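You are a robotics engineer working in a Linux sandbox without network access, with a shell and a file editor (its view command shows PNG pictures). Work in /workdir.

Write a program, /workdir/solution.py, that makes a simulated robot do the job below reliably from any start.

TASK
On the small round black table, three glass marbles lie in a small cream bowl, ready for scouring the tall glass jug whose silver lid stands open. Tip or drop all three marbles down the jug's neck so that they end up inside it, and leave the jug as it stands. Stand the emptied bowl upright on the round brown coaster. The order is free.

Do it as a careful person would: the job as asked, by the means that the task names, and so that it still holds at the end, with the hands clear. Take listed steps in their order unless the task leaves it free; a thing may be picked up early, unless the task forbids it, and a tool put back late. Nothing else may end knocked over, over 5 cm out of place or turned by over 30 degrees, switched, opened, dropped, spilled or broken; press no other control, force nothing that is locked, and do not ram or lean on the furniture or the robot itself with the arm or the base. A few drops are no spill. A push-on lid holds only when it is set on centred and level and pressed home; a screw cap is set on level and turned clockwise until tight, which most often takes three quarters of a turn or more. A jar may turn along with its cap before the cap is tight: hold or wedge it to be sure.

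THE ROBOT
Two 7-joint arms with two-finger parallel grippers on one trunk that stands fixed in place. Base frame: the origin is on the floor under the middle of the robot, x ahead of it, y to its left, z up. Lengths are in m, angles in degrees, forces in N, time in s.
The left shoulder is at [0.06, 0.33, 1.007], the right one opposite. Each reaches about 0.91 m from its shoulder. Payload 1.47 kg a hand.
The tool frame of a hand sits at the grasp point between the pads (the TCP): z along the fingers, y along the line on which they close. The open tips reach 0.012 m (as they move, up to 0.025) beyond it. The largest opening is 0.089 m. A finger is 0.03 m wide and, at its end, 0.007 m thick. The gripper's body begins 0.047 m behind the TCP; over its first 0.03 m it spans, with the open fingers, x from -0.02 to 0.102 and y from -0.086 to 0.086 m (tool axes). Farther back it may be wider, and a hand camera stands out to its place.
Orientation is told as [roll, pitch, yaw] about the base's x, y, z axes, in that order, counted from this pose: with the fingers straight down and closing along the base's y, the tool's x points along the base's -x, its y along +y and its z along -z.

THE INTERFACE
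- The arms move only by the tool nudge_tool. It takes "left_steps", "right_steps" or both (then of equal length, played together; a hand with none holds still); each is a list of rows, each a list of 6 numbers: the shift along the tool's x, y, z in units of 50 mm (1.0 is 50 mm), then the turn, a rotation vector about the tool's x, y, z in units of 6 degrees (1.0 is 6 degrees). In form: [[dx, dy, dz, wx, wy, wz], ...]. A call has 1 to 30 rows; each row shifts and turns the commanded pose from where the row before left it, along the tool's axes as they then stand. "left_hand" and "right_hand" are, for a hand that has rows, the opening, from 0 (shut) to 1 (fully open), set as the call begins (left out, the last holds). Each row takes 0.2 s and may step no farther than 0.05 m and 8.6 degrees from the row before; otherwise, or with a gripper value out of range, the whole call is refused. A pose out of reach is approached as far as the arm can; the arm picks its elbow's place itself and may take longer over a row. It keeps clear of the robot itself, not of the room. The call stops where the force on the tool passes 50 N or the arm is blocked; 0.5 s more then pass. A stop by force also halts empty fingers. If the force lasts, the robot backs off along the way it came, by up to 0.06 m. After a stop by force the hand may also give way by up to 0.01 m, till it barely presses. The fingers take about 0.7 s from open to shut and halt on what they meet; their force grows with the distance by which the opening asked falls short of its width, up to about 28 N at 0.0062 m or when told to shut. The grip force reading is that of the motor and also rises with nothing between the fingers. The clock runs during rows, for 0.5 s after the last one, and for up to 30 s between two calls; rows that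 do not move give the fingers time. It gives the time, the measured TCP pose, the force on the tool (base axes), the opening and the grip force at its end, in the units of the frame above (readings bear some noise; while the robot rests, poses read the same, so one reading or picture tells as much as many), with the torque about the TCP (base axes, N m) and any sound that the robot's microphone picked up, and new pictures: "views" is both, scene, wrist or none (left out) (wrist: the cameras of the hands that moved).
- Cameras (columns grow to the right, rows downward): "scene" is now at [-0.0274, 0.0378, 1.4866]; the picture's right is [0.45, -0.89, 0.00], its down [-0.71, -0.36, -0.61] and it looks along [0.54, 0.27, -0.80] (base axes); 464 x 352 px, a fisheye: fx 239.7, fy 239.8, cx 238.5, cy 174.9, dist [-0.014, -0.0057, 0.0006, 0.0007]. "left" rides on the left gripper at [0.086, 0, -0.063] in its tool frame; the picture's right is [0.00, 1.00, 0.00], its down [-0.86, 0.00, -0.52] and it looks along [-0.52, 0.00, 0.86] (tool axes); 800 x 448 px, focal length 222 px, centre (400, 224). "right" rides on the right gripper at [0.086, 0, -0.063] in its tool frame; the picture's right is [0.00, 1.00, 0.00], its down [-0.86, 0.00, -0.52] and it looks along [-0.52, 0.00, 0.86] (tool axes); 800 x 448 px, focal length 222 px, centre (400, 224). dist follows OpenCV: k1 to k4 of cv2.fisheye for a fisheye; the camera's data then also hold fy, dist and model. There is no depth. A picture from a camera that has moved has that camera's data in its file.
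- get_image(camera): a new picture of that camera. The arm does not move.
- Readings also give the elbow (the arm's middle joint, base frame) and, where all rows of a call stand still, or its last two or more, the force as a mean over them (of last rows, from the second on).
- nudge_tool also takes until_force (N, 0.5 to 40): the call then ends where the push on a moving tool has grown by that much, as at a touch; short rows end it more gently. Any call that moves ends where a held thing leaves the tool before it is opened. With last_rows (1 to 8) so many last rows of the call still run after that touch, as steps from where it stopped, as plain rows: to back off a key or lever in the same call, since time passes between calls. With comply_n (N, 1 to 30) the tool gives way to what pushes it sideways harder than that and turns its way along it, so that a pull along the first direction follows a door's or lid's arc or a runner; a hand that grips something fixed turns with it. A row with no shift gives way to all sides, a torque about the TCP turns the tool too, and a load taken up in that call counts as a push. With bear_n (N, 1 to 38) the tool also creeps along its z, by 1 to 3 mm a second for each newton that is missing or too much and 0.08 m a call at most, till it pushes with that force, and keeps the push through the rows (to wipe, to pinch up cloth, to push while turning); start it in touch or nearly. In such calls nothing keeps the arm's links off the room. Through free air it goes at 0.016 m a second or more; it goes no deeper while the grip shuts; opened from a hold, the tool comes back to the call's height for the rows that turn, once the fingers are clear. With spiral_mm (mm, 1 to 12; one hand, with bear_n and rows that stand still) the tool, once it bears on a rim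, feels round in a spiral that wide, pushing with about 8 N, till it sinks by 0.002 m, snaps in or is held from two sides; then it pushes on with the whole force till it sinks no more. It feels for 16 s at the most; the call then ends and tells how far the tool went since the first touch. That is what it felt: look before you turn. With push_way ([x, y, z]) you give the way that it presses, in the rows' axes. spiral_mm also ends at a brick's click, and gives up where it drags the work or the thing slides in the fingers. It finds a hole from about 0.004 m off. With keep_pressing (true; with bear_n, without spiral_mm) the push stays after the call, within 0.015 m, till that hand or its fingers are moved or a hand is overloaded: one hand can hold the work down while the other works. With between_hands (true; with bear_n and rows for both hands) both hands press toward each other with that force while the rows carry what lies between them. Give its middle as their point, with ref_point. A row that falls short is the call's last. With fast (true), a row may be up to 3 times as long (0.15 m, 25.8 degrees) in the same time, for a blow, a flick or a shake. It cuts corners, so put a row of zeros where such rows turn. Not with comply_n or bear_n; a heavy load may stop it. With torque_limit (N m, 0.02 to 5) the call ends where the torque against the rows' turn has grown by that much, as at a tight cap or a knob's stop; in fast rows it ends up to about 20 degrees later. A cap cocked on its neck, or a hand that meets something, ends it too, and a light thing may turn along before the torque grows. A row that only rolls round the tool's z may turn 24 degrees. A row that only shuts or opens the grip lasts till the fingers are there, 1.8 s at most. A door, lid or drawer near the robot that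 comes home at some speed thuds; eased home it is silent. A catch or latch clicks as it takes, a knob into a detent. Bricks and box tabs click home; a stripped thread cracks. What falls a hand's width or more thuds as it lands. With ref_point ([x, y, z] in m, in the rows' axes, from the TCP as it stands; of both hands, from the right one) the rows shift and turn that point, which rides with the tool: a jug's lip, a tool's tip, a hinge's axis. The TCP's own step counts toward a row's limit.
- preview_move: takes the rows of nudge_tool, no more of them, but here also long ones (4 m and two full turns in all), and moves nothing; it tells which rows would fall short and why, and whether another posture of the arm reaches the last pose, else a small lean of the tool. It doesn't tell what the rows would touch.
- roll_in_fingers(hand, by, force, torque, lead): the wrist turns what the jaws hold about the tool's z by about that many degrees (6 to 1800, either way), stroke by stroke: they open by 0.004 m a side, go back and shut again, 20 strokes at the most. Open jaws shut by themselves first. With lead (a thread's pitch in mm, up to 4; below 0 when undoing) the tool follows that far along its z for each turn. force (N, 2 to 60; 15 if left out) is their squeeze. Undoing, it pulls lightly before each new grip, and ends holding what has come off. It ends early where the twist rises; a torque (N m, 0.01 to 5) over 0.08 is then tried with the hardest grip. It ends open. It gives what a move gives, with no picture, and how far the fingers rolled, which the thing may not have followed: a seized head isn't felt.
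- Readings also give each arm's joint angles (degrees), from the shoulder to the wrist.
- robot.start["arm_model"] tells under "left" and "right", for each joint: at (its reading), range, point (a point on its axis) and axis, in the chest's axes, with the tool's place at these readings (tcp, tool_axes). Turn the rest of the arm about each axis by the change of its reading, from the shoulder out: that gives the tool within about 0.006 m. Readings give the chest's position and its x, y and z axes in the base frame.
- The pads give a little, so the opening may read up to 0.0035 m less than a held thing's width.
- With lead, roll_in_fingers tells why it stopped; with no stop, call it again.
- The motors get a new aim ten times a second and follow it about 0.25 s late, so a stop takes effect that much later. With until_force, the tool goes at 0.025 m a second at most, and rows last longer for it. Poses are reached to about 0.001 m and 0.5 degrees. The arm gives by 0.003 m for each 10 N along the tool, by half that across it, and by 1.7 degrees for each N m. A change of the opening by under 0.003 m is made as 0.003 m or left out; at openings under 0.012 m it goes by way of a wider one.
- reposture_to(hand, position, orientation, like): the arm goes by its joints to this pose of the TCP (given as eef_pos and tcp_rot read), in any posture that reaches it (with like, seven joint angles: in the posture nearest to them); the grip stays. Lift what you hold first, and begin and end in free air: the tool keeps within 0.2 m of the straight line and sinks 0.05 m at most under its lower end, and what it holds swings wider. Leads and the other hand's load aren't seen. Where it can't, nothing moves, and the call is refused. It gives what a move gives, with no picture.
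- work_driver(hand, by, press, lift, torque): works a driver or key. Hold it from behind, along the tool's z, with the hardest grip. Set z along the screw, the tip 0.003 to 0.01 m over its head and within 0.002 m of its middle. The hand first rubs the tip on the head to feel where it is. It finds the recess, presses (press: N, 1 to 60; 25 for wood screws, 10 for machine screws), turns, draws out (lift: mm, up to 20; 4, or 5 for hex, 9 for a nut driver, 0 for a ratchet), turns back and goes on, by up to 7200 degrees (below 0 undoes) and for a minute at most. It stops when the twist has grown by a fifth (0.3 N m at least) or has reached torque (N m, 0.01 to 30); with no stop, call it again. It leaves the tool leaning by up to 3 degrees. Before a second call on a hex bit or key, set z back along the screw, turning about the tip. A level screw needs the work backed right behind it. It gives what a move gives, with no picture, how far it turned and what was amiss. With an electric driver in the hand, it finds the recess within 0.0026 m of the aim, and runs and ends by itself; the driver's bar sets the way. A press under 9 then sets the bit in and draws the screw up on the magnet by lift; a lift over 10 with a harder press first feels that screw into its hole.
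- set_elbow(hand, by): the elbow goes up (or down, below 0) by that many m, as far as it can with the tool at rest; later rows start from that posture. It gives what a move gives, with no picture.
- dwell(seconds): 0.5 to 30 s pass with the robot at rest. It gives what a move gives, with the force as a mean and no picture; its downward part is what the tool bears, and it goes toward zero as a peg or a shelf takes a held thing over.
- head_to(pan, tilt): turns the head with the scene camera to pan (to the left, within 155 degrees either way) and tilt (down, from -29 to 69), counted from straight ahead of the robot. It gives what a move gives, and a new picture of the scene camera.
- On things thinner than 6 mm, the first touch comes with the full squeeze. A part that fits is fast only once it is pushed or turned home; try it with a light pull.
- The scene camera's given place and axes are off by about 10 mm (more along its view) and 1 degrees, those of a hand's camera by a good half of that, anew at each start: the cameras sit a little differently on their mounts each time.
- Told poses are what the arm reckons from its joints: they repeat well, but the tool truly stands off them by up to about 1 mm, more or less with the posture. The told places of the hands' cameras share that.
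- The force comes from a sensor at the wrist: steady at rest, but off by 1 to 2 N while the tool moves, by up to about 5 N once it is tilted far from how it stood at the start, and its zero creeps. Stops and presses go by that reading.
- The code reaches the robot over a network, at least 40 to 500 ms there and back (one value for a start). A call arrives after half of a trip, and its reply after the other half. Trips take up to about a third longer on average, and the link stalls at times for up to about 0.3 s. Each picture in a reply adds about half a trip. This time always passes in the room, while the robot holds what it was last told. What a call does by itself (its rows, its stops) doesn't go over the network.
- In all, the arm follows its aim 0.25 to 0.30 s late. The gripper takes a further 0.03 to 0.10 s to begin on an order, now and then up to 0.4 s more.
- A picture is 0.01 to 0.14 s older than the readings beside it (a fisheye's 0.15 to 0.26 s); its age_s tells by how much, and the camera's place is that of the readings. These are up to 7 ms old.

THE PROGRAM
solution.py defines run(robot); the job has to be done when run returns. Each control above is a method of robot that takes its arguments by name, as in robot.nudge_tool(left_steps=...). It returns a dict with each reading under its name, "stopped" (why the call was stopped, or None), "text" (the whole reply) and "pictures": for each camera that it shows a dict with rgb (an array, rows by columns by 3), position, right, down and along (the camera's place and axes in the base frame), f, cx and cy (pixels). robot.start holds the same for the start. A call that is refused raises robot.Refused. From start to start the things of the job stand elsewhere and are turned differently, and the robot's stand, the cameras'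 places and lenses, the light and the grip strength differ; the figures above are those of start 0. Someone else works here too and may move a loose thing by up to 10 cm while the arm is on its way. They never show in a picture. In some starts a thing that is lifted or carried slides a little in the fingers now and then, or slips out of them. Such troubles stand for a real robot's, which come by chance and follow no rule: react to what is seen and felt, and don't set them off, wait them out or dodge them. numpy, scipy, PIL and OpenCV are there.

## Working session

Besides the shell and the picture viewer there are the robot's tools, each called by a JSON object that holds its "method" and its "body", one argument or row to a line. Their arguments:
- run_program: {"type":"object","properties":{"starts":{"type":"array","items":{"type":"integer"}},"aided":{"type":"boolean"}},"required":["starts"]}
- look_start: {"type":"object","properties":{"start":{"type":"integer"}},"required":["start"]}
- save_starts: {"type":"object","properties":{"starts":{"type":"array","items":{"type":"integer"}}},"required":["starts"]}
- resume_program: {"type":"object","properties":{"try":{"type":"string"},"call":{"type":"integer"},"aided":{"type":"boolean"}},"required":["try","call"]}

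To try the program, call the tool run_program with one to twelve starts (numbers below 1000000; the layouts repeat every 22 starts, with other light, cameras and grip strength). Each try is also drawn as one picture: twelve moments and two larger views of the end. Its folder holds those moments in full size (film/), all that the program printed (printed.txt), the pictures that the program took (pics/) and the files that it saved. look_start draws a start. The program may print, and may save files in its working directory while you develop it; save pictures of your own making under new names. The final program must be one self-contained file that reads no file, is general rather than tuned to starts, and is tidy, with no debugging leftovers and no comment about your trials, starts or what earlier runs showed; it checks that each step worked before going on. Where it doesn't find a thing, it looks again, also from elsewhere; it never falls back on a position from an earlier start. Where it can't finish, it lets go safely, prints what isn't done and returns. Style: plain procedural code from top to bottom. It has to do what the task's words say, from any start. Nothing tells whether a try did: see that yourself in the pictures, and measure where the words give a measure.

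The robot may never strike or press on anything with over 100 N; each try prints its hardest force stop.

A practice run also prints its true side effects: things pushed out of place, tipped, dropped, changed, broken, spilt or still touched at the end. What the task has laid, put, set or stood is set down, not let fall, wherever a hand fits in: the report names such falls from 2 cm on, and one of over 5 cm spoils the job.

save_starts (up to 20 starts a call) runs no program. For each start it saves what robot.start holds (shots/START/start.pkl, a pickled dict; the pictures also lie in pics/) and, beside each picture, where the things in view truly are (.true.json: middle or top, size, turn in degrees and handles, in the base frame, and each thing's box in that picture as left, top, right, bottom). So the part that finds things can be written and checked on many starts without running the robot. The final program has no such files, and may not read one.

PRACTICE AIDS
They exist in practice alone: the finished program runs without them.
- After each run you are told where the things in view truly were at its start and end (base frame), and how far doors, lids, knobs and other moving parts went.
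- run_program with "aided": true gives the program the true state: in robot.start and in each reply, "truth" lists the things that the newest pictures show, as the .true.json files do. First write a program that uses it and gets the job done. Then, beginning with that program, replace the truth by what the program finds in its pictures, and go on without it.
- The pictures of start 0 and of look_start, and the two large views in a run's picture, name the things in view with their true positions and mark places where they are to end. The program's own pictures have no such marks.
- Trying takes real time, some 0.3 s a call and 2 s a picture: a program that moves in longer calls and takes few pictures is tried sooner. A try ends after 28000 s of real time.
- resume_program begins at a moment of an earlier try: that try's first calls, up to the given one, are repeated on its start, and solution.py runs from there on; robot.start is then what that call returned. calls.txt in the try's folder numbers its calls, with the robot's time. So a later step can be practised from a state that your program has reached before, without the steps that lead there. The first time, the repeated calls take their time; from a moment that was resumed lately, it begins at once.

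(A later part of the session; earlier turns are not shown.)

```bash
cd /workdir/dev && ls -la && cat p_head.py p_dev.py p_move.py
```

```text
total 4384
drwxr-xr-x 2 agent agent    4096 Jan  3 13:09 .
drwxr-xr-x 7 agent agent    4096 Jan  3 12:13 ..
-rw-r--r-- 1 agent agent 1302114 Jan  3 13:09 a.png
-rw-r--r-- 1 agent agent 3082986 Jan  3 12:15 b.png
-rw-r--r-- 1 agent agent    2104 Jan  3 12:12 base.py
-rw-r--r-- 1 agent agent     484 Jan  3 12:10 common.py
-rw-r--r-- 1 agent agent    2791 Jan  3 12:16 geo.py
-rw-r--r-- 1 agent agent    1152 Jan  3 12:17 kin.py
-rw-r--r-- 1 agent agent     995 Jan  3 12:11 m1.py
-rw-r--r-- 1 agent agent    4491 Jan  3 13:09 p_aided.py
-rw-r--r-- 1 agent agent    1023 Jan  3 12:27 p_dev.py
-rw-r--r-- 1 agent agent    2678 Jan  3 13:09 p_head.py
-rw-r--r-- 1 agent agent   13779 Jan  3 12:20 p_move.py
-rw-r--r-- 1 agent agent    1525 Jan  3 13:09 p_see.py
-rw-r--r-- 1 agent agent    1420 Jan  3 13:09 p_survey.py
-rw-r--r-- 1 agent agent    3982 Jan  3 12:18 study.py
-rw-r--r-- 1 agent agent     935 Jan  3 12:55 summ.py
-rw-r--r-- 1 agent agent    1054 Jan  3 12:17 t1.py
-rw-r--r-- 1 agent agent     969 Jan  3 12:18 t2.py
-rw-r--r-- 1 agent agent    1149 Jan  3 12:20 t3.py
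-rw-r--r-- 1 agent agent     358 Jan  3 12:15 v.py
-rw-r--r-- 1 agent agent     176 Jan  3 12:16 x0.npy
"""Tip three marbles from a bowl into a jug, then stand the bowl on a coaster.

Poses are 4x4 matrices in the base frame. The bowl's frame has its origin in the
middle of the rim, z along its axis and x toward the spot that the fingers hold.
"""
import cv2
import numpy as np
from scipy.ndimage import map_coordinates
from scipy.optimize import least_squares
from scipy.spatial.transform import Rotation

X, Y, Z = np.eye(3)
DEG = np.pi / 180
HANDS = ("left", "right")

# Sizes of the things, in m.
BOWL_RADIUS, BOWL_FOOT, BOWL_HEIGHT, BOWL_FLARE = 0.050, 0.030, 0.042, 25 * DEG
COASTER_RADIUS, COASTER_HEIGHT = 0.044, 0.006
JUG_HEIGHT, MOUTH_RADIUS, LID_HEIGHT = 0.300, 0.029, 0.075
MARBLE_RADIUS = 0.010
TABLE_RADIUS = 0.200

# The hand camera in the tool frame, and the height over the table at which a hand clears the jug.
CAMERA_PLACE, CAMERA_SIGHT = np.array([0.086, 0, -0.063]), np.array([-0.52, 0, 0.86])
SAFE_HEIGHT = 0.49

# How the bowl is held and tipped.
GRIP_PITCH, GRIP_DEPTH, RIM_OPENING, SLIDE_OPENING = 30 * DEG, 0.030, 0.33, 0.16
LIP_SETBACK, LIP_GAP, FULL_TILT = 0.012, 0.005, 85 * DEG


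# ---------------------------------------------------------------- poses

def shift(vector):
    vector = np.asarray(vector, float)
    pose = np.zeros(vector.shape[:-1] + (4, 4)) + np.eye(4)
    pose[..., :3, 3] = vector
    return pose


def turn(axis, angle=1.0):
    vector = np.asarray(axis) * np.asarray(angle, float)[..., None]
    pose = np.zeros(vector.shape[:-1] + (4, 4)) + np.eye(4)
    pose[..., :3, :3] = Rotation.from_rotvec(vector.reshape(-1, 3)).as_matrix().reshape(vector.shape + (3,))
    return pose


def rotation_vector(pose):
    return Rotation.from_matrix(pose[..., :3, :3].reshape(-1, 3, 3)).as_rotvec().reshape(pose.shape[:-2] + (3,))


def inverse(pose):
    return np.linalg.inv(pose)


def apply(pose, points):
    return points @ np.swapaxes(pose[..., :3, :3], -1, -2) + pose[..., None, :3, 3]


def heading(angle):
    return np.stack([np.cos(angle), np.sin(angle), np.zeros(np.shape(angle))], -1)


def azimuth(vector):
    return np.arctan2(vector[..., 1], vector[..., 0])


def wrap(angle):
    return (angle + np.pi) % (2 * np.pi) - np.pi


def norm(vector):
    return np.linalg.norm(vector, axis=-1)


def between(start, end, count):
    """Poses on the straight way from start (left out) to end, along a new first axis."""
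    part = np.arange(1, count + 1).reshape((-1,) + (1,) * (max(start.ndim, end.ndim) - 2)) / count
    poses = start @ turn(rotation_vector(inverse(start) @ end), part)
    poses[..., :3, 3] = start[..., :3, 3] + (end - start)[..., :3, 3] * part[..., None]
    return poses


FINGERS_DOWN = turn(Y, np.pi)


import pickle
SH = []
def trace(job, hand, aim):
    r = job["reading"]; d = inverse(aim) @ tool_pose(job, hand)
    print("   t%.1f %s at %s err %s %.1fdeg F %s w %.4f q %s %s" % (r["clock"], hand[0], np.round(tool_pose(job, hand)[:3, 3], 3), np.round((tool_pose(job, hand) - aim)[:3, 3] * 1000, 1), norm(rotation_vector(d)) / DEG, r[hand + "_contact_force"], r[hand + "_gripper_width"], np.round(joints(job, hand) / DEG).astype(int).tolist(), r["stopped"] or ""))
    for l in r["text"].split("\n"):
        if "sound" in l.lower() or "heard" in l.lower() or "left the" in l: print("   TEXT", l)
def keep(job, hand, tag, r):
    SH.append(dict(tag=tag, hand=hand, pic=r["pictures"][hand], tool=tool_pose(job, hand), truth=r.get("truth"), width=job["reading"][hand + "_gripper_width"], clock=job["reading"]["clock"]))
def dump():
    pickle.dump(SH, open("shots.pkl", "wb"))
import builtins
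LOG = open("log.txt", "w")
def print(*a, loud=False):
    builtins.print(*a, file=LOG, flush=True)
    if loud: builtins.print(*a)
# ---------------------------------------------------------------- moving

def tool_pose(job, hand):
    pose = shift(job["reading"][hand + "_eef_pos"])
    pose[:3, :3] = Rotation.from_euler("xyz", job["reading"][hand + "_tcp_rot"], degrees=True).as_matrix()
    return pose @ FINGERS_DOWN


def joints(job, hand):
    return np.array(job["reading"][hand + "_joint angles"]) * DEG


def is_near(pose, other, distance, angle):
    step = inverse(pose) @ other
    return norm(step[:3, 3]) < distance and norm(rotation_vector(step)) < angle


def aimed_pose(job, hand):
    """The pose from which the next rows count."""
    aim, pose = job["aim"].get(hand), tool_pose(job, hand)
    return aim if aim is not None and is_near(pose, aim, 0.004, 2 * DEG) else pose


def follow(job, hand, poses, opening=None, pace=0.035, swing=7 * DEG, **options):
    """Move the tool through the poses; tell whether it came to the last one."""
    way = [aimed_pose(job, hand)]
    for pose in poses:
        step = inverse(way[-1]) @ pose
        count = np.ceil(max(norm(step[:3, 3]) / pace, norm(rotation_vector(step)) / swing, 1e-6))
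        way.extend(between(way[-1], pose, int(count)))
    way = np.array(way)
    steps = inverse(way[:-1]) @ way[1:]
    rows = np.hstack([steps[:, :3, 3] / 0.05, rotation_vector(steps) / (6 * DEG)])
    if opening is not None:
        options[hand + "_hand"] = opening
    for first in range(0, len(rows), 30):
        job["reading"] = job["robot"].nudge_tool(**{hand + "_steps": rows[first:first + 30].tolist()}, **options)
        aim = way[min(first + 30, len(rows))]
        job["aim"][hand] = None if job["reading"]["stopped"] else aim
        trace(job, hand, aim) #DEV
        if job["reading"]["stopped"] or not is_near(tool_pose(job, hand), aim, 0.008, 4 * DEG):
            return False
    return True


def set_fingers(job, hand, opening):
    follow(job, hand, [aimed_pose(job, hand)] * 4, opening)


def reposture(job, hand, pose, like):
    """Go by the joints to the pose; tell whether the tool came there."""
    angles = Rotation.from_matrix((pose @ FINGERS_DOWN)[:3, :3]).as_euler("xyz", degrees=True)
    try:
        job["reading"] = job["robot"].reposture_to(hand=hand, position=pose[:3, 3].tolist(),
                                                   orientation=angles.tolist(), like=(like / DEG).tolist())
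    except job["robot"].Refused as refusal:
        print("refused", refusal) #DEV
        return False
    job["aim"][hand] = None
    trace(job, hand, pose) #DEV
    return is_near(tool_pose(job, hand), pose, 0.008, 4 * DEG)


# ---------------------------------------------------------------- arm model

# Balls (x, y, z, radius) that wrap the hand, with its fingers nearly shut, in the tool frame.
HAND_BALLS = np.array([
    [0, 0, 0.005, 0.025], [0, 0.025, -0.04, 0.03], [0, -0.025, -0.04, 0.03], [0, 0.02, -0.09, 0.042],
    [0, -0.02, -0.09, 0.042], [0, 0, -0.13, 0.05], [0, 0, -0.18, 0.047], [0, 0, -0.24, 0.055],
    [0.08, 0.02, -0.07, 0.03], [0.08, -0.02, -0.07, 0.03], [0.05, 0, -0.08, 0.03]])


def arm_model(start, hand):
    model, chest = start["arm_model"][hand], np.array(start["chest position"])
    tool = shift(chest + model["tcp"])
    tool[:3, :3] = Rotation.from_matrix(np.transpose(model["tool_axes"])).as_matrix()
    axes = np.array(model["axis"])
    return {"at": np.array(model["at"]) * DEG, "limits": np.transpose(model["range"]) * DEG,
            "points": chest + model["point"], "axes": axes / norm(axes)[:, None], "tool": tool}


def forward(arm, angles):
    """Tool poses, joint points and joint axes for rows of joint angles."""
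    turns = turn(arm["axes"], angles - arm["at"])
    turns[..., :3, 3] = arm["points"] - (turns[..., :3, :3] @ arm["points"][..., None])[..., 0]
    pose, points, axes = np.eye(4), [], []
    for joint in range(7):
        pose = pose @ turns[:, joint]
        points.append(pose[:, :3, :3] @ arm["points"][joint] + pose[:, :3, 3])
        axes.append(pose[:, :3, :3] @ arm["axes"][joint])
    return pose @ arm["tool"], np.stack(points, 1), np.stack(axes, 1)


def step_toward(arm, angles, goal):
    """One least-motion step of the joints, which is how the arm follows its rows."""
    tool, points, axes = forward(arm, angles)
    jacobian = np.concatenate([np.cross(axes, tool[:, None, :3, 3] - points), axes], 2)
    miss = np.hstack([(goal - tool)[:, :3, 3], rotation_vector(goal[:, :3, :3] @ np.swapaxes(tool[:, :3, :3], 1, 2))])
    weights = np.linalg.solve(np.swapaxes(jacobian, 1, 2) @ jacobian + 2e-4 * np.eye(6), miss[..., None])
    return angles + np.clip((jacobian @ weights)[..., 0], -0.5, 0.5)


def natural_posture(arm, goal):
    """Joint angles with the elbow up for each of the tool poses."""
    angles = np.zeros((len(goal), 7)) + [0, 0.2, 0, 1.6, 0, 1.4, 0]
    angles[:, 0] = azimuth(goal[:, :3, 3] - 0.25 * goal[:, :3, 2] - arm["points"][0]) * arm["axes"][0, 2]
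    tool, _, axes = forward(arm, angles)
    rest = inverse(tool) @ goal
    twist = np.arctan2(rest[:, 1, 0] - rest[:, 0, 1], rest[:, 0, 0] + rest[:, 1, 1])
    angles[:, 6] = twist * np.sum(axes[:, 6] * tool[:, :3, 2], 1)
    for pose in list(between(forward(arm, angles)[0], goal, 12)) + [goal] * 4:
        angles = step_toward(arm, angles, pose)
    return wrap(angles)


def arm_balls(tool, points):
    """Centres and radii of balls that wrap the hand and the forearm."""
    part = np.linspace(0, 1, 6)[:, None]
    forearm = points[:, None, 3] * (1 - part) + points[:, None, 5] * part
    return np.concatenate([apply(tool, HAND_BALLS[:, :3]), forearm], 1), np.r_[HAND_BALLS[:, 3], [0.068] * 6]


def gap(centres, radii, balls):
    square = np.sum(centres ** 2, -1)[..., None] - 2 * centres @ balls[:, :3].T + np.sum(balls[:, :3] ** 2, 1)
    return np.min(np.sqrt(np.maximum(square, 0)) - radii[:, None] - balls[:, 3], (1, 2))


def jug_balls(job):
    """Balls that wrap the jug's body, its handle and (the last ten) its lid."""
    radii = [0.068, 0.066, 0.06, 0.053, 0.046, 0.041, 0.037, 0.036, 0.037, 0.036]
    balls = [[0, 0, -0.28 + 0.028 * level, radius] for level, radius in enumerate(radii)]
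    balls += [[0.06 + 0.0056 * level, 0, -0.19 + 0.03 * level, 0.014] for level in range(6)] + [[0.07, 0, -0.015, 0.016]]
    balls += [[0.05 + 0.004 * np.sin(angle), 0.023 * np.cos(angle), 0.036 + 0.023 * np.sin(angle), 0.014]
              for angle in np.arange(8) * np.pi / 4] + [[0.055, 0, 0.034, 0.016], [0.08, 0, 0.03, 0.014]]
    balls = np.array(balls)
    return np.column_stack([apply(shift(job["mouth"]) @ turn(Z, job["lid"]), balls[:, :3]), balls[:, 3]])


def robot_balls(job):
    """Balls that wrap the arms' stands and the front edge of the plate that bears them."""
    shoulders = [job["arms"][hand]["points"][0] for hand in HANDS]
    balls = [[*(shoulder - drop * Z), 0.09] for shoulder in shoulders for drop in (0, 0.1, 0.2)]
    return np.array(balls + [[0.1, y, shoulders[0][2] - 0.3, 0.06] for y in np.linspace(-0.48, 0.48, 13)])


def penalty(value, least, good):
    """0 from the good value on, 1 at the least value and forbidding beyond it."""
    short = np.maximum((good - value) / (good - least), 0)
    return short ** 2 + 100 * (short > 1)


def try_ways(job, hand, angles, ways, hold=None):
    """Play ways of the tool (steps, ways, 4, 4) on the model: the worst strain and the last angles of each."""
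    arm, jug, robot = job["arms"][hand], jug_balls(job), robot_balls(job)
    angles, strain = angles.copy(), np.zeros(len(angles))
    for goals in ways:
        live = strain < 100
        if not live.any():
            break
        before, goal = angles[live], goals[live]
        after = step_toward(arm, step_toward(arm, before, goal), goal)
        tool, points, _ = forward(arm, after)
        centres, radii = arm_balls(tool, points)
        lowest = np.min(centres[:, 1:, 2] - radii[1:], 1) - job["table"]
        cost = (penalty(-norm((tool - goal)[:, :3, 3]), -0.004, -0.001)
                + penalty(-np.max(abs(after - before), 1), -35 * DEG, -18 * DEG)
                + penalty(np.min(np.minimum(after - arm["limits"][0], arm["limits"][1] - after), 1), 6 * DEG, 30 * DEG)
                + penalty(after[:, 3], 31 * DEG, 55 * DEG) + penalty(-after[:, 3], -165 * DEG, -145 * DEG)
                + penalty(-abs(after[:, 5] - 60 * DEG), -100 * DEG, -70 * DEG)
                + penalty(points[:, 3, 2] - arm["points"][0, 2], -0.06, 0.05)
                + penalty(points[:, 5, 2] - job["table"], 0.15, 0.2) + penalty(lowest, 0.01, 0.015)
                + penalty(gap(centres, radii, jug), 0.008, 0.04) + penalty(gap(centres, radii, robot), 0.02, 0.06))
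        if hold is not None:
            rim = apply(goal @ inverse(hold if hold.ndim == 2 else hold[live]), BOWL_RADIUS * heading(np.arange(24) * 15 * DEG))
            cost += penalty(gap(rim, np.zeros(24), jug[-17:]), 0.006, 0.025)
        angles[live], strain[live] = after, np.maximum(strain[live], cost)
    return strain, angles


# ---------------------------------------------------------------- planning

DOWN_THE_WALL = np.array([-np.sin(BOWL_FLARE), 0, -np.cos(BOWL_FLARE)])
BACK_OFF = shift(-0.06 * DOWN_THE_WALL)


def rim_hold(side):
    """The tool's pose in the bowl's frame: pads flat on the wall, the camera raised."""
    pose = np.eye(4)
    pose[:3, :3] = np.column_stack([side * Y, np.cross(DOWN_THE_WALL, side * Y), DOWN_THE_WALL])
    tip = shift([0.012 * np.sin(GRIP_PITCH), 0, GRIP_DEPTH - 0.015 * np.sin(GRIP_PITCH)])
    return shift((BOWL_RADIUS - 0.004) * X) @ pose @ tip @ turn(Y, GRIP_PITCH) @ shift(-0.025 * Z)


def upright(centre, angle):
    return shift(centre) @ turn(Z, angle)


def travel_height(job):
    """Height of the rim at which the bowl clears the open lid."""
    return job["mouth"][2] + LID_HEIGHT + BOWL_HEIGHT + 0.02


def raised(job, pose):
    pose = pose.copy()
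    pose[..., 2, 3] = travel_height(job)
    return pose


def carry_way(start, centre, swing, count=24):
    """Upright bowl poses from start to the centre, turning by swing on the way."""
    part = np.arange(1, count + 1)[:, None] / count
    return upright(start[:, :3, 3] + (centre - start[:, :3, 3]) * part[..., None], azimuth(start[:, :3, 0]) + swing * part)


def tipped(job, toward, lip, tilt):
    """The bowl tipped toward an azimuth, over the rim's point at the angle lip, just above the mouth."""
    height = LIP_GAP + BOWL_HEIGHT / np.cos(BOWL_FLARE) * np.maximum(np.cos(tilt + BOWL_FLARE), 0)
    return (shift(job["mouth"] + np.multiply.outer(height, Z)) @ turn(Z, toward) @ shift(-LIP_SETBACK * X)
            @ turn(Y, tilt) @ shift(-BOWL_RADIUS * X) @ turn(Z, -lip))


def branch(plans, **choices):
    """Each of the plans with each combination of the choices."""
    grid = np.meshgrid(np.arange(len(plans["cost"])), *choices.values(), indexing="ij")
    return {**select(plans, grid[0].ravel()), **{name: values.ravel() for name, values in zip(choices, grid[1:])}}


def select(plans, index):
    return {name: values[index] for name, values in plans.items()}


def best(plans, count):
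    order = np.argsort(plans["cost"])[:count]
    return select(plans, order[plans["cost"][order] < 100])


def swing_to(plans, angle):
    """The bowl's turn to the azimuth, by the short or the long way round."""
    swing = wrap(angle - azimuth(plans["bowl"][:, :3, 0]))
    return swing - 2 * np.pi * np.sign(swing) * plans["long_way"]


def plan_grasps(job, hand):
    plans = branch({"cost": np.zeros(1)}, side=[1, -1], grasp=np.arange(36) * 10 * DEG)
    plans["hold"] = np.array([rim_hold(side) for side in plans["side"]])
    standing = upright(job["bowl"], plans["grasp"])
    plans["bowl"] = raised(job, standing)
    plans["posture"] = natural_posture(job["arms"][hand], plans["bowl"] @ BACK_OFF @ plans["hold"])
    way = np.concatenate([between(plans["bowl"] @ BACK_OFF, standing @ BACK_OFF, 10),
                          between(standing @ BACK_OFF, standing, 2), between(standing, plans["bowl"], 10)])
    plans["cost"], plans["angles"] = try_ways(job, hand, plans["posture"], way @ plans["hold"])
    return best(plans, 40)


def plan_pours(job, hand, plans):
    plans = branch(plans, toward=job["lid"] + np.linspace(-60, 60, 7) * DEG, lip=np.array([-25, 0, 25]) * DEG, long_way=[0, 1])
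    plans["lip"] = plans["lip"] + azimuth(plans["hold"][:, :3, 2])
    plans["pour_swing"] = swing_to(plans, plans["toward"] - plans["lip"])
    plans = select(plans, abs(plans["pour_swing"]) < 250 * DEG)
    pour = tipped(job, plans["toward"], plans["lip"], np.linspace(0, FULL_TILT + 5 * DEG, 13)[:, None])
    above = raised(job, pour[0])
    way = np.concatenate([carry_way(plans["bowl"], above[:, :3, 3], plans["pour_swing"]),
                          between(above, pour[0], 2), pour[1:], pour[-2::-1], between(pour[0], above, 2)])
    strain, plans["angles"] = try_ways(job, hand, plans["angles"], way @ plans["hold"], plans["hold"])
    plans["cost"] += strain + 0.05 * abs(plans["pour_swing"]) + 0.1 * (plans["toward"] - job["lid"]) ** 2
    plans["bowl"] = above
    return best(plans, 25)


def plan_settings(job, hand, plans, centre):
    plans = branch(plans, setting=np.arange(24) * 15 * DEG, long_way=[0, 1])
    plans["set_swing"] = swing_to(plans, plans["setting"])
    plans = select(plans, abs(plans["set_swing"]) < 250 * DEG)
    standing = upright(centre, plans["setting"])
    above = raised(job, standing)
    way = np.concatenate([carry_way(plans["bowl"], above[:, :3, 3], plans["set_swing"]), between(above, standing, 10),
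                          between(standing, standing @ BACK_OFF, 2)])
    strain, plans["angles"] = try_ways(job, hand, plans["angles"], way @ plans["hold"], plans["hold"])
    plans["cost"] += strain + 0.05 * abs(plans["set_swing"])
    return best(plans, 10)
```

```bash
cd /workdir/dev && cat p_see.py p_survey.py p_aided.py common.py m1.py v.py summ.py
```

```text
# ---------------------------------------------------------------- seeing

def make_view(picture, hand, tool):
    told = shift(picture["position"])
    told[:3, :3] = np.column_stack([picture["right"], picture["down"], picture["along"]])
    image = cv2.GaussianBlur(picture["rgb"].astype(np.float32), (0, 0), 0.7)
    return {"hand": hand, "tool": tool, "told": told, "focal": picture["f"], "image": image,
            "centre": np.array([picture["cx"], picture["cy"]]) - 0.5}


def take_view(job, hand, tag=""):
    reply = job["robot"].get_image(camera=hand)
    keep(job, hand, tag, reply) #DEV
    return make_view(reply["pictures"][hand], hand, tool_pose(job, hand))


def camera_pose(job, view):
    """The told pose of the camera, corrected by what is known of how it sits on its mount."""
    mount = job["mounts"][view["hand"]]
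    return view["told"] @ shift(mount[:3]) @ turn(mount[3:])


def project(job, view, points):
    camera = camera_pose(job, view)
    local = (points - camera[:3, 3]) @ camera[:3, :3]
    return local[..., :2] / np.maximum(local[..., 2:], 1e-3) * view["focal"] + view["centre"]


def sample(view, pixels):
    """Colours at the pixels; not a number outside the picture."""
    flat = np.clip(pixels, -10, 10000).astype(np.float32).reshape(-1, 2)
    grid = np.resize(flat, (len(flat) // 1000 + 1, 1000, 2))
    colours = cv2.remap(view["image"], grid, None, cv2.INTER_LINEAR, borderValue=(np.nan,) * 3)
    return colours.reshape(-1, 3)[:len(flat)].reshape(pixels.shape[:-1] + (3,))


def viewpoints(job, hand, target, count):
    """Reachable, widely different poses from which the hand's camera sees the target from above."""
    plans = branch({"cost": np.zeros(1)}, yaw=np.arange(18) * 20 * DEG, pitch=np.array([0, 20, 40]) * DEG,
                   roll=np.array([-28, 0, 28]) * DEG)
    poses = turn(Z, plans["yaw"]) @ turn(X, plans["roll"]) @ turn(Y, plans["pitch"]) @ FINGERS_DOWN
    sight = poses[:, :3, :3] @ CAMERA_SIGHT
    poses[:, :3, 3] = target + 0.25 * sight / sight[:, 2:] - poses[:, :3, :3] @ CAMERA_PLACE
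    poses[:, 2, 3] = job["table"] + SAFE_HEIGHT
    postures = natural_posture(job["arms"][hand], poses)
    strain = try_ways(job, hand, postures, poses[None])[0]
    usable = np.flatnonzero(strain <= min(max(0.5, np.sort(strain)[12]), 99))
    chosen = [np.argmin(strain)]
    while len(chosen) < min(count, len(usable)):
        apart = poses[usable, None, :3] - poses[chosen, :3]
        chosen.append(usable[np.argmax(np.min(norm(apart[..., 0]) + 3 * norm(apart[..., 2]), 1))])
    return sorted(zip(poses[chosen], postures[chosen]), key=lambda choice: choice[1][6])


def park(job, hand):
    """Put the hand out of the way, high at its own side."""
    shoulder = job["arms"][hand]["points"][0]
    pose = shift(shoulder + [0.27, 0.22 * np.sign(shoulder[1]), 0.14]) @ FINGERS_DOWN
    return reposture(job, hand, pose, natural_posture(job["arms"][hand], pose[None])[0])


def read_truth(job, r, show=True):
    ms = []
    for t in r["truth"]:
        c = np.array(t["centre"])
        if t["name"] == "claret jug":
            job["lid"] = t["yaw"] * DEG; job["mouth"] = c - 0.0135 * heading(job["lid"]) + 0.15 * Z
        if t["name"] == "small cream bowl":
            job["bowl"] = c + 0.021 * Z; bt = (t["centre"], t["tilt"])
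        if t["name"] == "leather coaster": job["coaster"] = c + 0.003 * Z
        if t["name"] == "marble": ms.append(t["centre"])
    if show: print("  truth bowl", job["bowl"].round(3), [t["tilt"] for t in r["truth"] if t["name"] == "small cream bowl"], "mouth", job["mouth"].round(3), "coaster", job["coaster"].round(3), "marbles", ms)

def snap(job, hand, tag):
    r = job["robot"].get_image(camera=hand)
    keep(job, hand, tag, r); print(tag); read_truth(job, r)

def run(robot):
    job = {"robot": robot, "reading": robot.start, "aim": {}, "table": 0.555, "arms": {h: arm_model(robot.start, h) for h in HANDS}}
    read_truth(job, robot.start)
    options = []
    for hand in HANDS:
        p = plan_grasps(job, hand)
        if len(p["cost"]): p = plan_pours(job, hand, p)
        if len(p["cost"]): p = plan_settings(job, hand, p, job["coaster"] + BOWL_HEIGHT * Z)
        if len(p["cost"]): options.append((p["cost"][0], hand, select(p, 0)))
    cost, hand, plan = min(options, key=lambda o: o[0])
    print(hand, {k: float(np.round(v / DEG)) for k, v in plan.items() if np.ndim(v) == 0})
    park(job, HANDS[hand == "left"])
    for pose, like in viewpoints(job, hand, (job["bowl"] + job["mouth"] + job["coaster"]) / 3, 5):
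        if reposture(job, hand, pose, like): snap(job, hand, "survey")
    hold = plan["hold"]
    standing = upright(job["bowl"], plan["grasp"])
    reposture(job, hand, raised(job, standing) @ BACK_OFF @ hold, plan["posture"])
    snap(job, hand, "high")
    for k in range(3):
        standing = upright(job["bowl"], plan["grasp"])
        follow(job, hand, [standing @ BACK_OFF @ hold], RIM_OPENING)
        snap(job, hand, "pre")
        if norm(job["bowl"] - standing[:3, 3]) < 0.003: break
    follow(job, hand, [standing @ shift(-0.010 * DOWN_THE_WALL) @ hold], until_force=5)
    set_fingers(job, hand, SLIDE_OPENING)
    follow(job, hand, [standing @ hold], pace=0.002, until_force=3)
    print("depth short by %.1f" % (norm((tool_pose(job, hand) - standing @ hold)[:3, 3]) * 1000), job["reading"][hand + "_contact_force"], loud=True)
    snap(job, hand, "at")
    set_fingers(job, hand, 0)
    follow(job, hand, [shift(0.03 * Z) @ standing @ hold])
    snap(job, hand, "lifted")
    top = raised(job, standing)
    follow(job, hand, [top @ hold])
    if job["reading"][hand + "_gripper_width"] < 0.002:
        print("LOST", loud=True); snap(job, hand, "lost"); dump(); return
    first = tipped(job, plan["toward"], plan["lip"], 0.0)
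    over = raised(job, shift(job["mouth"] - apply(first @ hold, CAMERA_PLACE[None])[0]) @ first)
    follow(job, hand, carry_way(top[None], over[:3, 3], plan["pour_swing"], 12)[:, 0] @ hold)
    snap(job, hand, "overjug")
    follow(job, hand, [raised(job, first) @ hold])
    if job["reading"][hand + "_gripper_width"] < 0.002:
        print("LOST", loud=True); snap(job, hand, "lost"); dump(); return
    follow(job, hand, tipped(job, plan["toward"], plan["lip"], np.linspace(0, 45, 10) * DEG) @ hold)
    snap(job, hand, "tilt45")
    follow(job, hand, tipped(job, plan["toward"], plan["lip"], np.linspace(46, 85, 30) * DEG) @ hold)

    snap(job, hand, "tilt85")
    back = tipped(job, plan["toward"], plan["lip"], np.linspace(80, 0, 13) * DEG)
    follow(job, hand, np.concatenate([back, raised(job, first)[None]]) @ hold)
    standing = upright(job["coaster"] + BOWL_HEIGHT * Z, plan["setting"])
    follow(job, hand, np.concatenate([carry_way(raised(job, first)[None], raised(job, standing)[:3, 3], plan["set_swing"], 12)[:, 0], [shift(0.25 * Z) @ standing]]) @ hold)
    snap(job, hand, "highcoaster")
    follow(job, hand, [shift(0.07 * Z) @ standing @ hold])
    snap(job, hand, "overcoaster")
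    standing = upright(job["coaster"] + BOWL_HEIGHT * Z, plan["setting"])
    follow(job, hand, [shift(0.025 * Z) @ standing @ hold])
    follow(job, hand, [shift(-0.008 * Z) @ standing @ hold], pace=0.002, until_force=3)
    set_fingers(job, hand, RIM_OPENING)
    follow(job, hand, [standing @ BACK_OFF @ hold])
    snap(job, hand, "off")
    follow(job, hand, [raised(job, standing) @ BACK_OFF @ hold])
    snap(job, hand, "end")
    dump()
import pickle, json, numpy as np, glob
def load(i):
    s=pickle.load(open(f'/workdir/shots/{i}/start.pkl','rb'))
    T={}
    for c in ['scene','left','right']:
        j=json.load(open(f'/workdir/shots/{i}/pics/000_{c}.true.json'))
        for t in j['things']:
            n=t['name']
            if n=='marble':
                T.setdefault('marbles',[])
                if t['centre'] not in T['marbles']: T['marbles'].append(t['centre'])
            else: T[n]=t
    return s,T
from common import *
import cv2,sys
def mont(ims,cols):
    h=max(i.shape[0] for i in ims); w=max(i.shape[1] for i in ims)
    rows=(len(ims)+cols-1)//cols
    M=np.zeros((rows*h,cols*w,3),np.uint8)
    for k,i in enumerate(ims):
        M[k//cols*h:k//cols*h+i.shape[0],k%cols*w:k%cols*w+i.shape[1]]=i
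    return M
if __name__=='__main__':
    ims=[]
    for i in range(0,8):
        s,T=load(i)
        for c in ['left','right']:
            im=s['pictures'][c]['rgb'][0:250,200:700][:,:,::-1].copy()
            cv2.putText(im,f'{i}{c}',(5,20),0,0.6,(0,255,255),2)
            ims.append(im)
    cv2.imwrite('/workdir/dev/a.png',mont(ims,4))
    s,T=load(0)
    a=cv2.resize(s['pictures']['left']['rgb'][30:230,240:440][:,:,::-1],None,fx=4,fy=4,interpolation=cv2.INTER_CUBIC)
    b=cv2.resize(s['pictures']['right']['rgb'][20:220,400:800][:,:,::-1],None,fx=3,fy=3,interpolation=cv2.INTER_CUBIC)
    cv2.imwrite('b.png',np.hstack([a[:600+200],np.vstack([b,np.zeros((200,1200,3),np.uint8)])]))
import pickle,sys,cv2,numpy as np
from m1 import mont
SH=pickle.load(open(sys.argv[1]+'/shots.pkl','rb'))
idx=[int(x) for x in sys.argv[3:]] or range(len(SH))
ims=[]
for i in idx:
    s=SH[i]
    im=s['pic']['rgb'][:,:,::-1].copy(); cv2.putText(im,f"{i} {s['tag']}",(5,20),0,0.6,(0,255,255),2); ims.append(im)
cv2.imwrite('a.png',mont(ims,int(sys.argv[2])))
import pickle,sys,glob,numpy as np,re
exec(open('p_head.py').read())
for d in sorted(glob.glob(f'../runs/{sys.argv[1]}_start*'),key=lambda s:int(s.split('start')[1])):
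    SH=pickle.load(open(d+'/shots.pkl','rb')); out=d.split('_')[-1]+' '+SH[0]['hand'][0]
    ref=None
    for s in SH:
        T={t['name']:t for t in s['truth']}
        b=T['small cream bowl']; loc=(inverse(s['tool'])@np.r_[b['centre'],1])[:3]
        if s['tag']=='lifted': ref=loc
        if ref is not None and s['tag'] not in('off','end'): out+=' | %s %s t%d w%.1f'%(s['tag'][:6],np.round((loc-ref)*1000).astype(int).tolist(),b['tilt'],s['width']*1000)
    j=T['claret jug']; ax=np.array(j['centre'])-0.0135*heading(j['yaw']*DEG)
    ms=[t['centre'] for t in SH[-1]['truth'] if t['name']=='marble']
    print(out.replace(', ',','),'IN',sum(norm((np.array(m)-ax)[:2])<0.06 and m[2]>0.57 for m in ms),len(ms), re.findall('heard: (.*)',open(d+'/log.txt').read()))
```

```bash
cd /workdir/dev && cat geo.py t3.py; ls ../runs | head -60; python3 v.py ../runs/007_start40 3 0 1 2 3 4 5 6 7 8
```

```text
import pickle,cv2,numpy as np
from m1 import mont
from scipy.optimize import least_squares
from scipy.spatial.transform import Rotation as Rot
from scipy.ndimage import map_coordinates, gaussian_filter
SH=pickle.load(open('../runs/003_start0/shots.pkl','rb'))
def cam(pic,x):
    A=np.array([pic['right'],pic['down'],pic['along']]).T
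    return pic['position']+A@x[:3], A@Rot.from_rotvec(x[3:6]).as_matrix()
def proj(pic,x,P):
    c,A=cam(pic,x); q=(P-c)@A
    return q[...,:2]/q[...,2:]*pic['f']+[pic['cx']-.5,pic['cy']-.5]
def circ(c,r,n=72):
    t=np.arange(n)*2*np.pi/n
    return np.array(c)+r*np.stack([np.cos(t),np.sin(t),0*t],1)
def edges(pic,x,c,r,w,sign,n=72):
    g=gaussian_filter(pic['rgb'].astype(float).mean(2),0.6)
    uv=proj(pic,x,circ(c,r,n)); t=np.roll(uv,-1,0)-np.roll(uv,1,0); nn=np.stack([t[:,1],-t[:,0]],1); nn/=np.linalg.norm(nn,axis=1)[:,None]
    nn*=np.sign(((uv-uv.mean(0))*nn).sum(1))[:,None]
    s=np.arange(-w,w+.01,.25)
    pts=uv[:,None]+nn[:,None]*s[:,None]
    v=map_coordinates(g,[pts[...,1],pts[...,0]],order=1)
    d=np.gradient(v,axis=1)*sign
    k=d.argmax(1)
    return pts[np.arange(n),k],nn,d.max(1)
if __name__=='__main__':
    B=[0.427,-0.021,0.597]; C=[0.578,0.071,0.561]; J=[0.396,0.168,0.855]
    x=np.zeros(6); th=np.array([*B,.05,*C,.044,*J,.027])
    obs=[(i,0) for i in (0,4,5,6,10,11)]+[(i,1) for i in (0,5,6,7,8,10)]+[(i,2) for i in (0,4,6)]
    for w in (10,6,3,2):
        E=[(i,o,edges(SH[i]['pic'],x,th[4*o:4*o+3],th[4*o+3],w,-1)) for i,o in obs]
        def res(z):
            out=[]
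            for i,o,(p,n,d) in E:
                uv=proj(SH[i]['pic'],z[:6],circ(z[6+4*o:9+4*o],z[9+4*o]))
                out.append(((uv-p)*n).sum(1))
            return np.concatenate(out+[z[:3]/0.005*.3,z[3:6]/0.01*.3])
        r=least_squares(res,np.r_[x,th],loss='cauchy',f_scale=.5,x_scale=0.001)
        x,th=r.x[:6],r.x[6:]
        print(np.round(x[:3]*1000,1),np.degrees(x[3:]).round(2),th.round(4),np.median(abs(r.fun)))
    np.save('x0.npy',x)
    ims=[]
    for i,c,half in [(9,B,.07),(12,B,.07),(11,B,.07),(7,J,.13),(8,J,.13),(6,J,.12),(5,J,.12),(8,[.396,.168,.62],.13)]:
        pic=SH[i]['pic']; u=proj(pic,x,np.array(c)); cc,A=cam(pic,x); hp=half/((np.array(c)-cc)@A[:,2])*222
        k=250/hp
        M=np.array([[k,0,250-k*u[0]],[0,k,250-k*u[1]]])
        im=cv2.warpAffine(pic['rgb'][:,:,::-1],M,(500,500),flags=cv2.INTER_CUBIC)
        def dr(P,col):
            for p in (proj(pic,x,P)-u)*k+250: cv2.circle(im,tuple(np.round(p).astype(int)),1,col,-1)
        dr(circ(th[:3],th[3]),(0,255,0)); dr(circ([*th[:2],.555],.03),(0,255,255))
        dr(circ(th[8:11],th[11]),(0,255,0)); dr(circ([*th[8:10],.855],.034),(0,0,255)); dr(circ([*th[8:10],.57],.066),(0,0,255))
        ims.append(im)
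    cv2.imwrite('a.png',mont(ims,4))
from common import *
exec(open('p_head.py').read()+open('p_move.py').read())
import time,sys
def job_of(i):
    s,T=load(i); j=T['claret jug']; yaw=np.radians(j['yaw']); m=np.array(j['centre'])-0.0135*heading(yaw); m[2]=0.855
    b=np.array(T['small cream bowl']['centre']); b[2]=0.597; c=np.array(T['leather coaster']['centre']); c[2]=0.561
    return dict(arms={h:arm_model(s,h) for h in HANDS},mouth=m,lid=yaw,bowl=b,coaster=c,table=0.555)
if __name__=='__main__':
  for i in range(22):
    job=job_of(i); out=f'{i:2d} lid {job["lid"]/DEG:5.0f}'
    for h in HANDS:
        t=time.time()
        p=plan_grasps(job,h); n1=len(p['cost'])
        if n1: p=plan_pours(job,h,p)
        n2=len(p['cost'])
        if n2: p=plan_settings(job,h,p,job['coaster']+BOWL_HEIGHT*Z)
        out+=f' | {h[0]} {n1:2d} {n2:2d} {len(p["cost"]):2d} {time.time()-t:.1f}s '
        if len(p['cost']):
            p=select(p,0); out+='cost %.2f side %2d g %3.0f beta %3.0f lip %4.0f sw %4.0f %4.0f'%(p['cost'],p['side'],p['grasp']/DEG,(p['toward']-job['lid'])/DEG,p['lip']/DEG,p['pour_swing']/DEG,p['set_swing']/DEG)
        else: out+=' '*54
    print(out,flush=True)
003_start0
004_start0
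005_start1
005_start10
005_start11
005_start12
005_start2
005_start3
005_start4
005_start5
005_start6
005_start7
005_start8
005_start9
006_start13
006_start14
006_start15
006_start16
006_start17
006_start18
006_start19
006_start20
006_start21
006_start22
006_start23
006_start24
007_start25
007_start27
007_start29
007_start31
007_start33
007_start34
007_start36
007_start40
007_start43
007_start46
```

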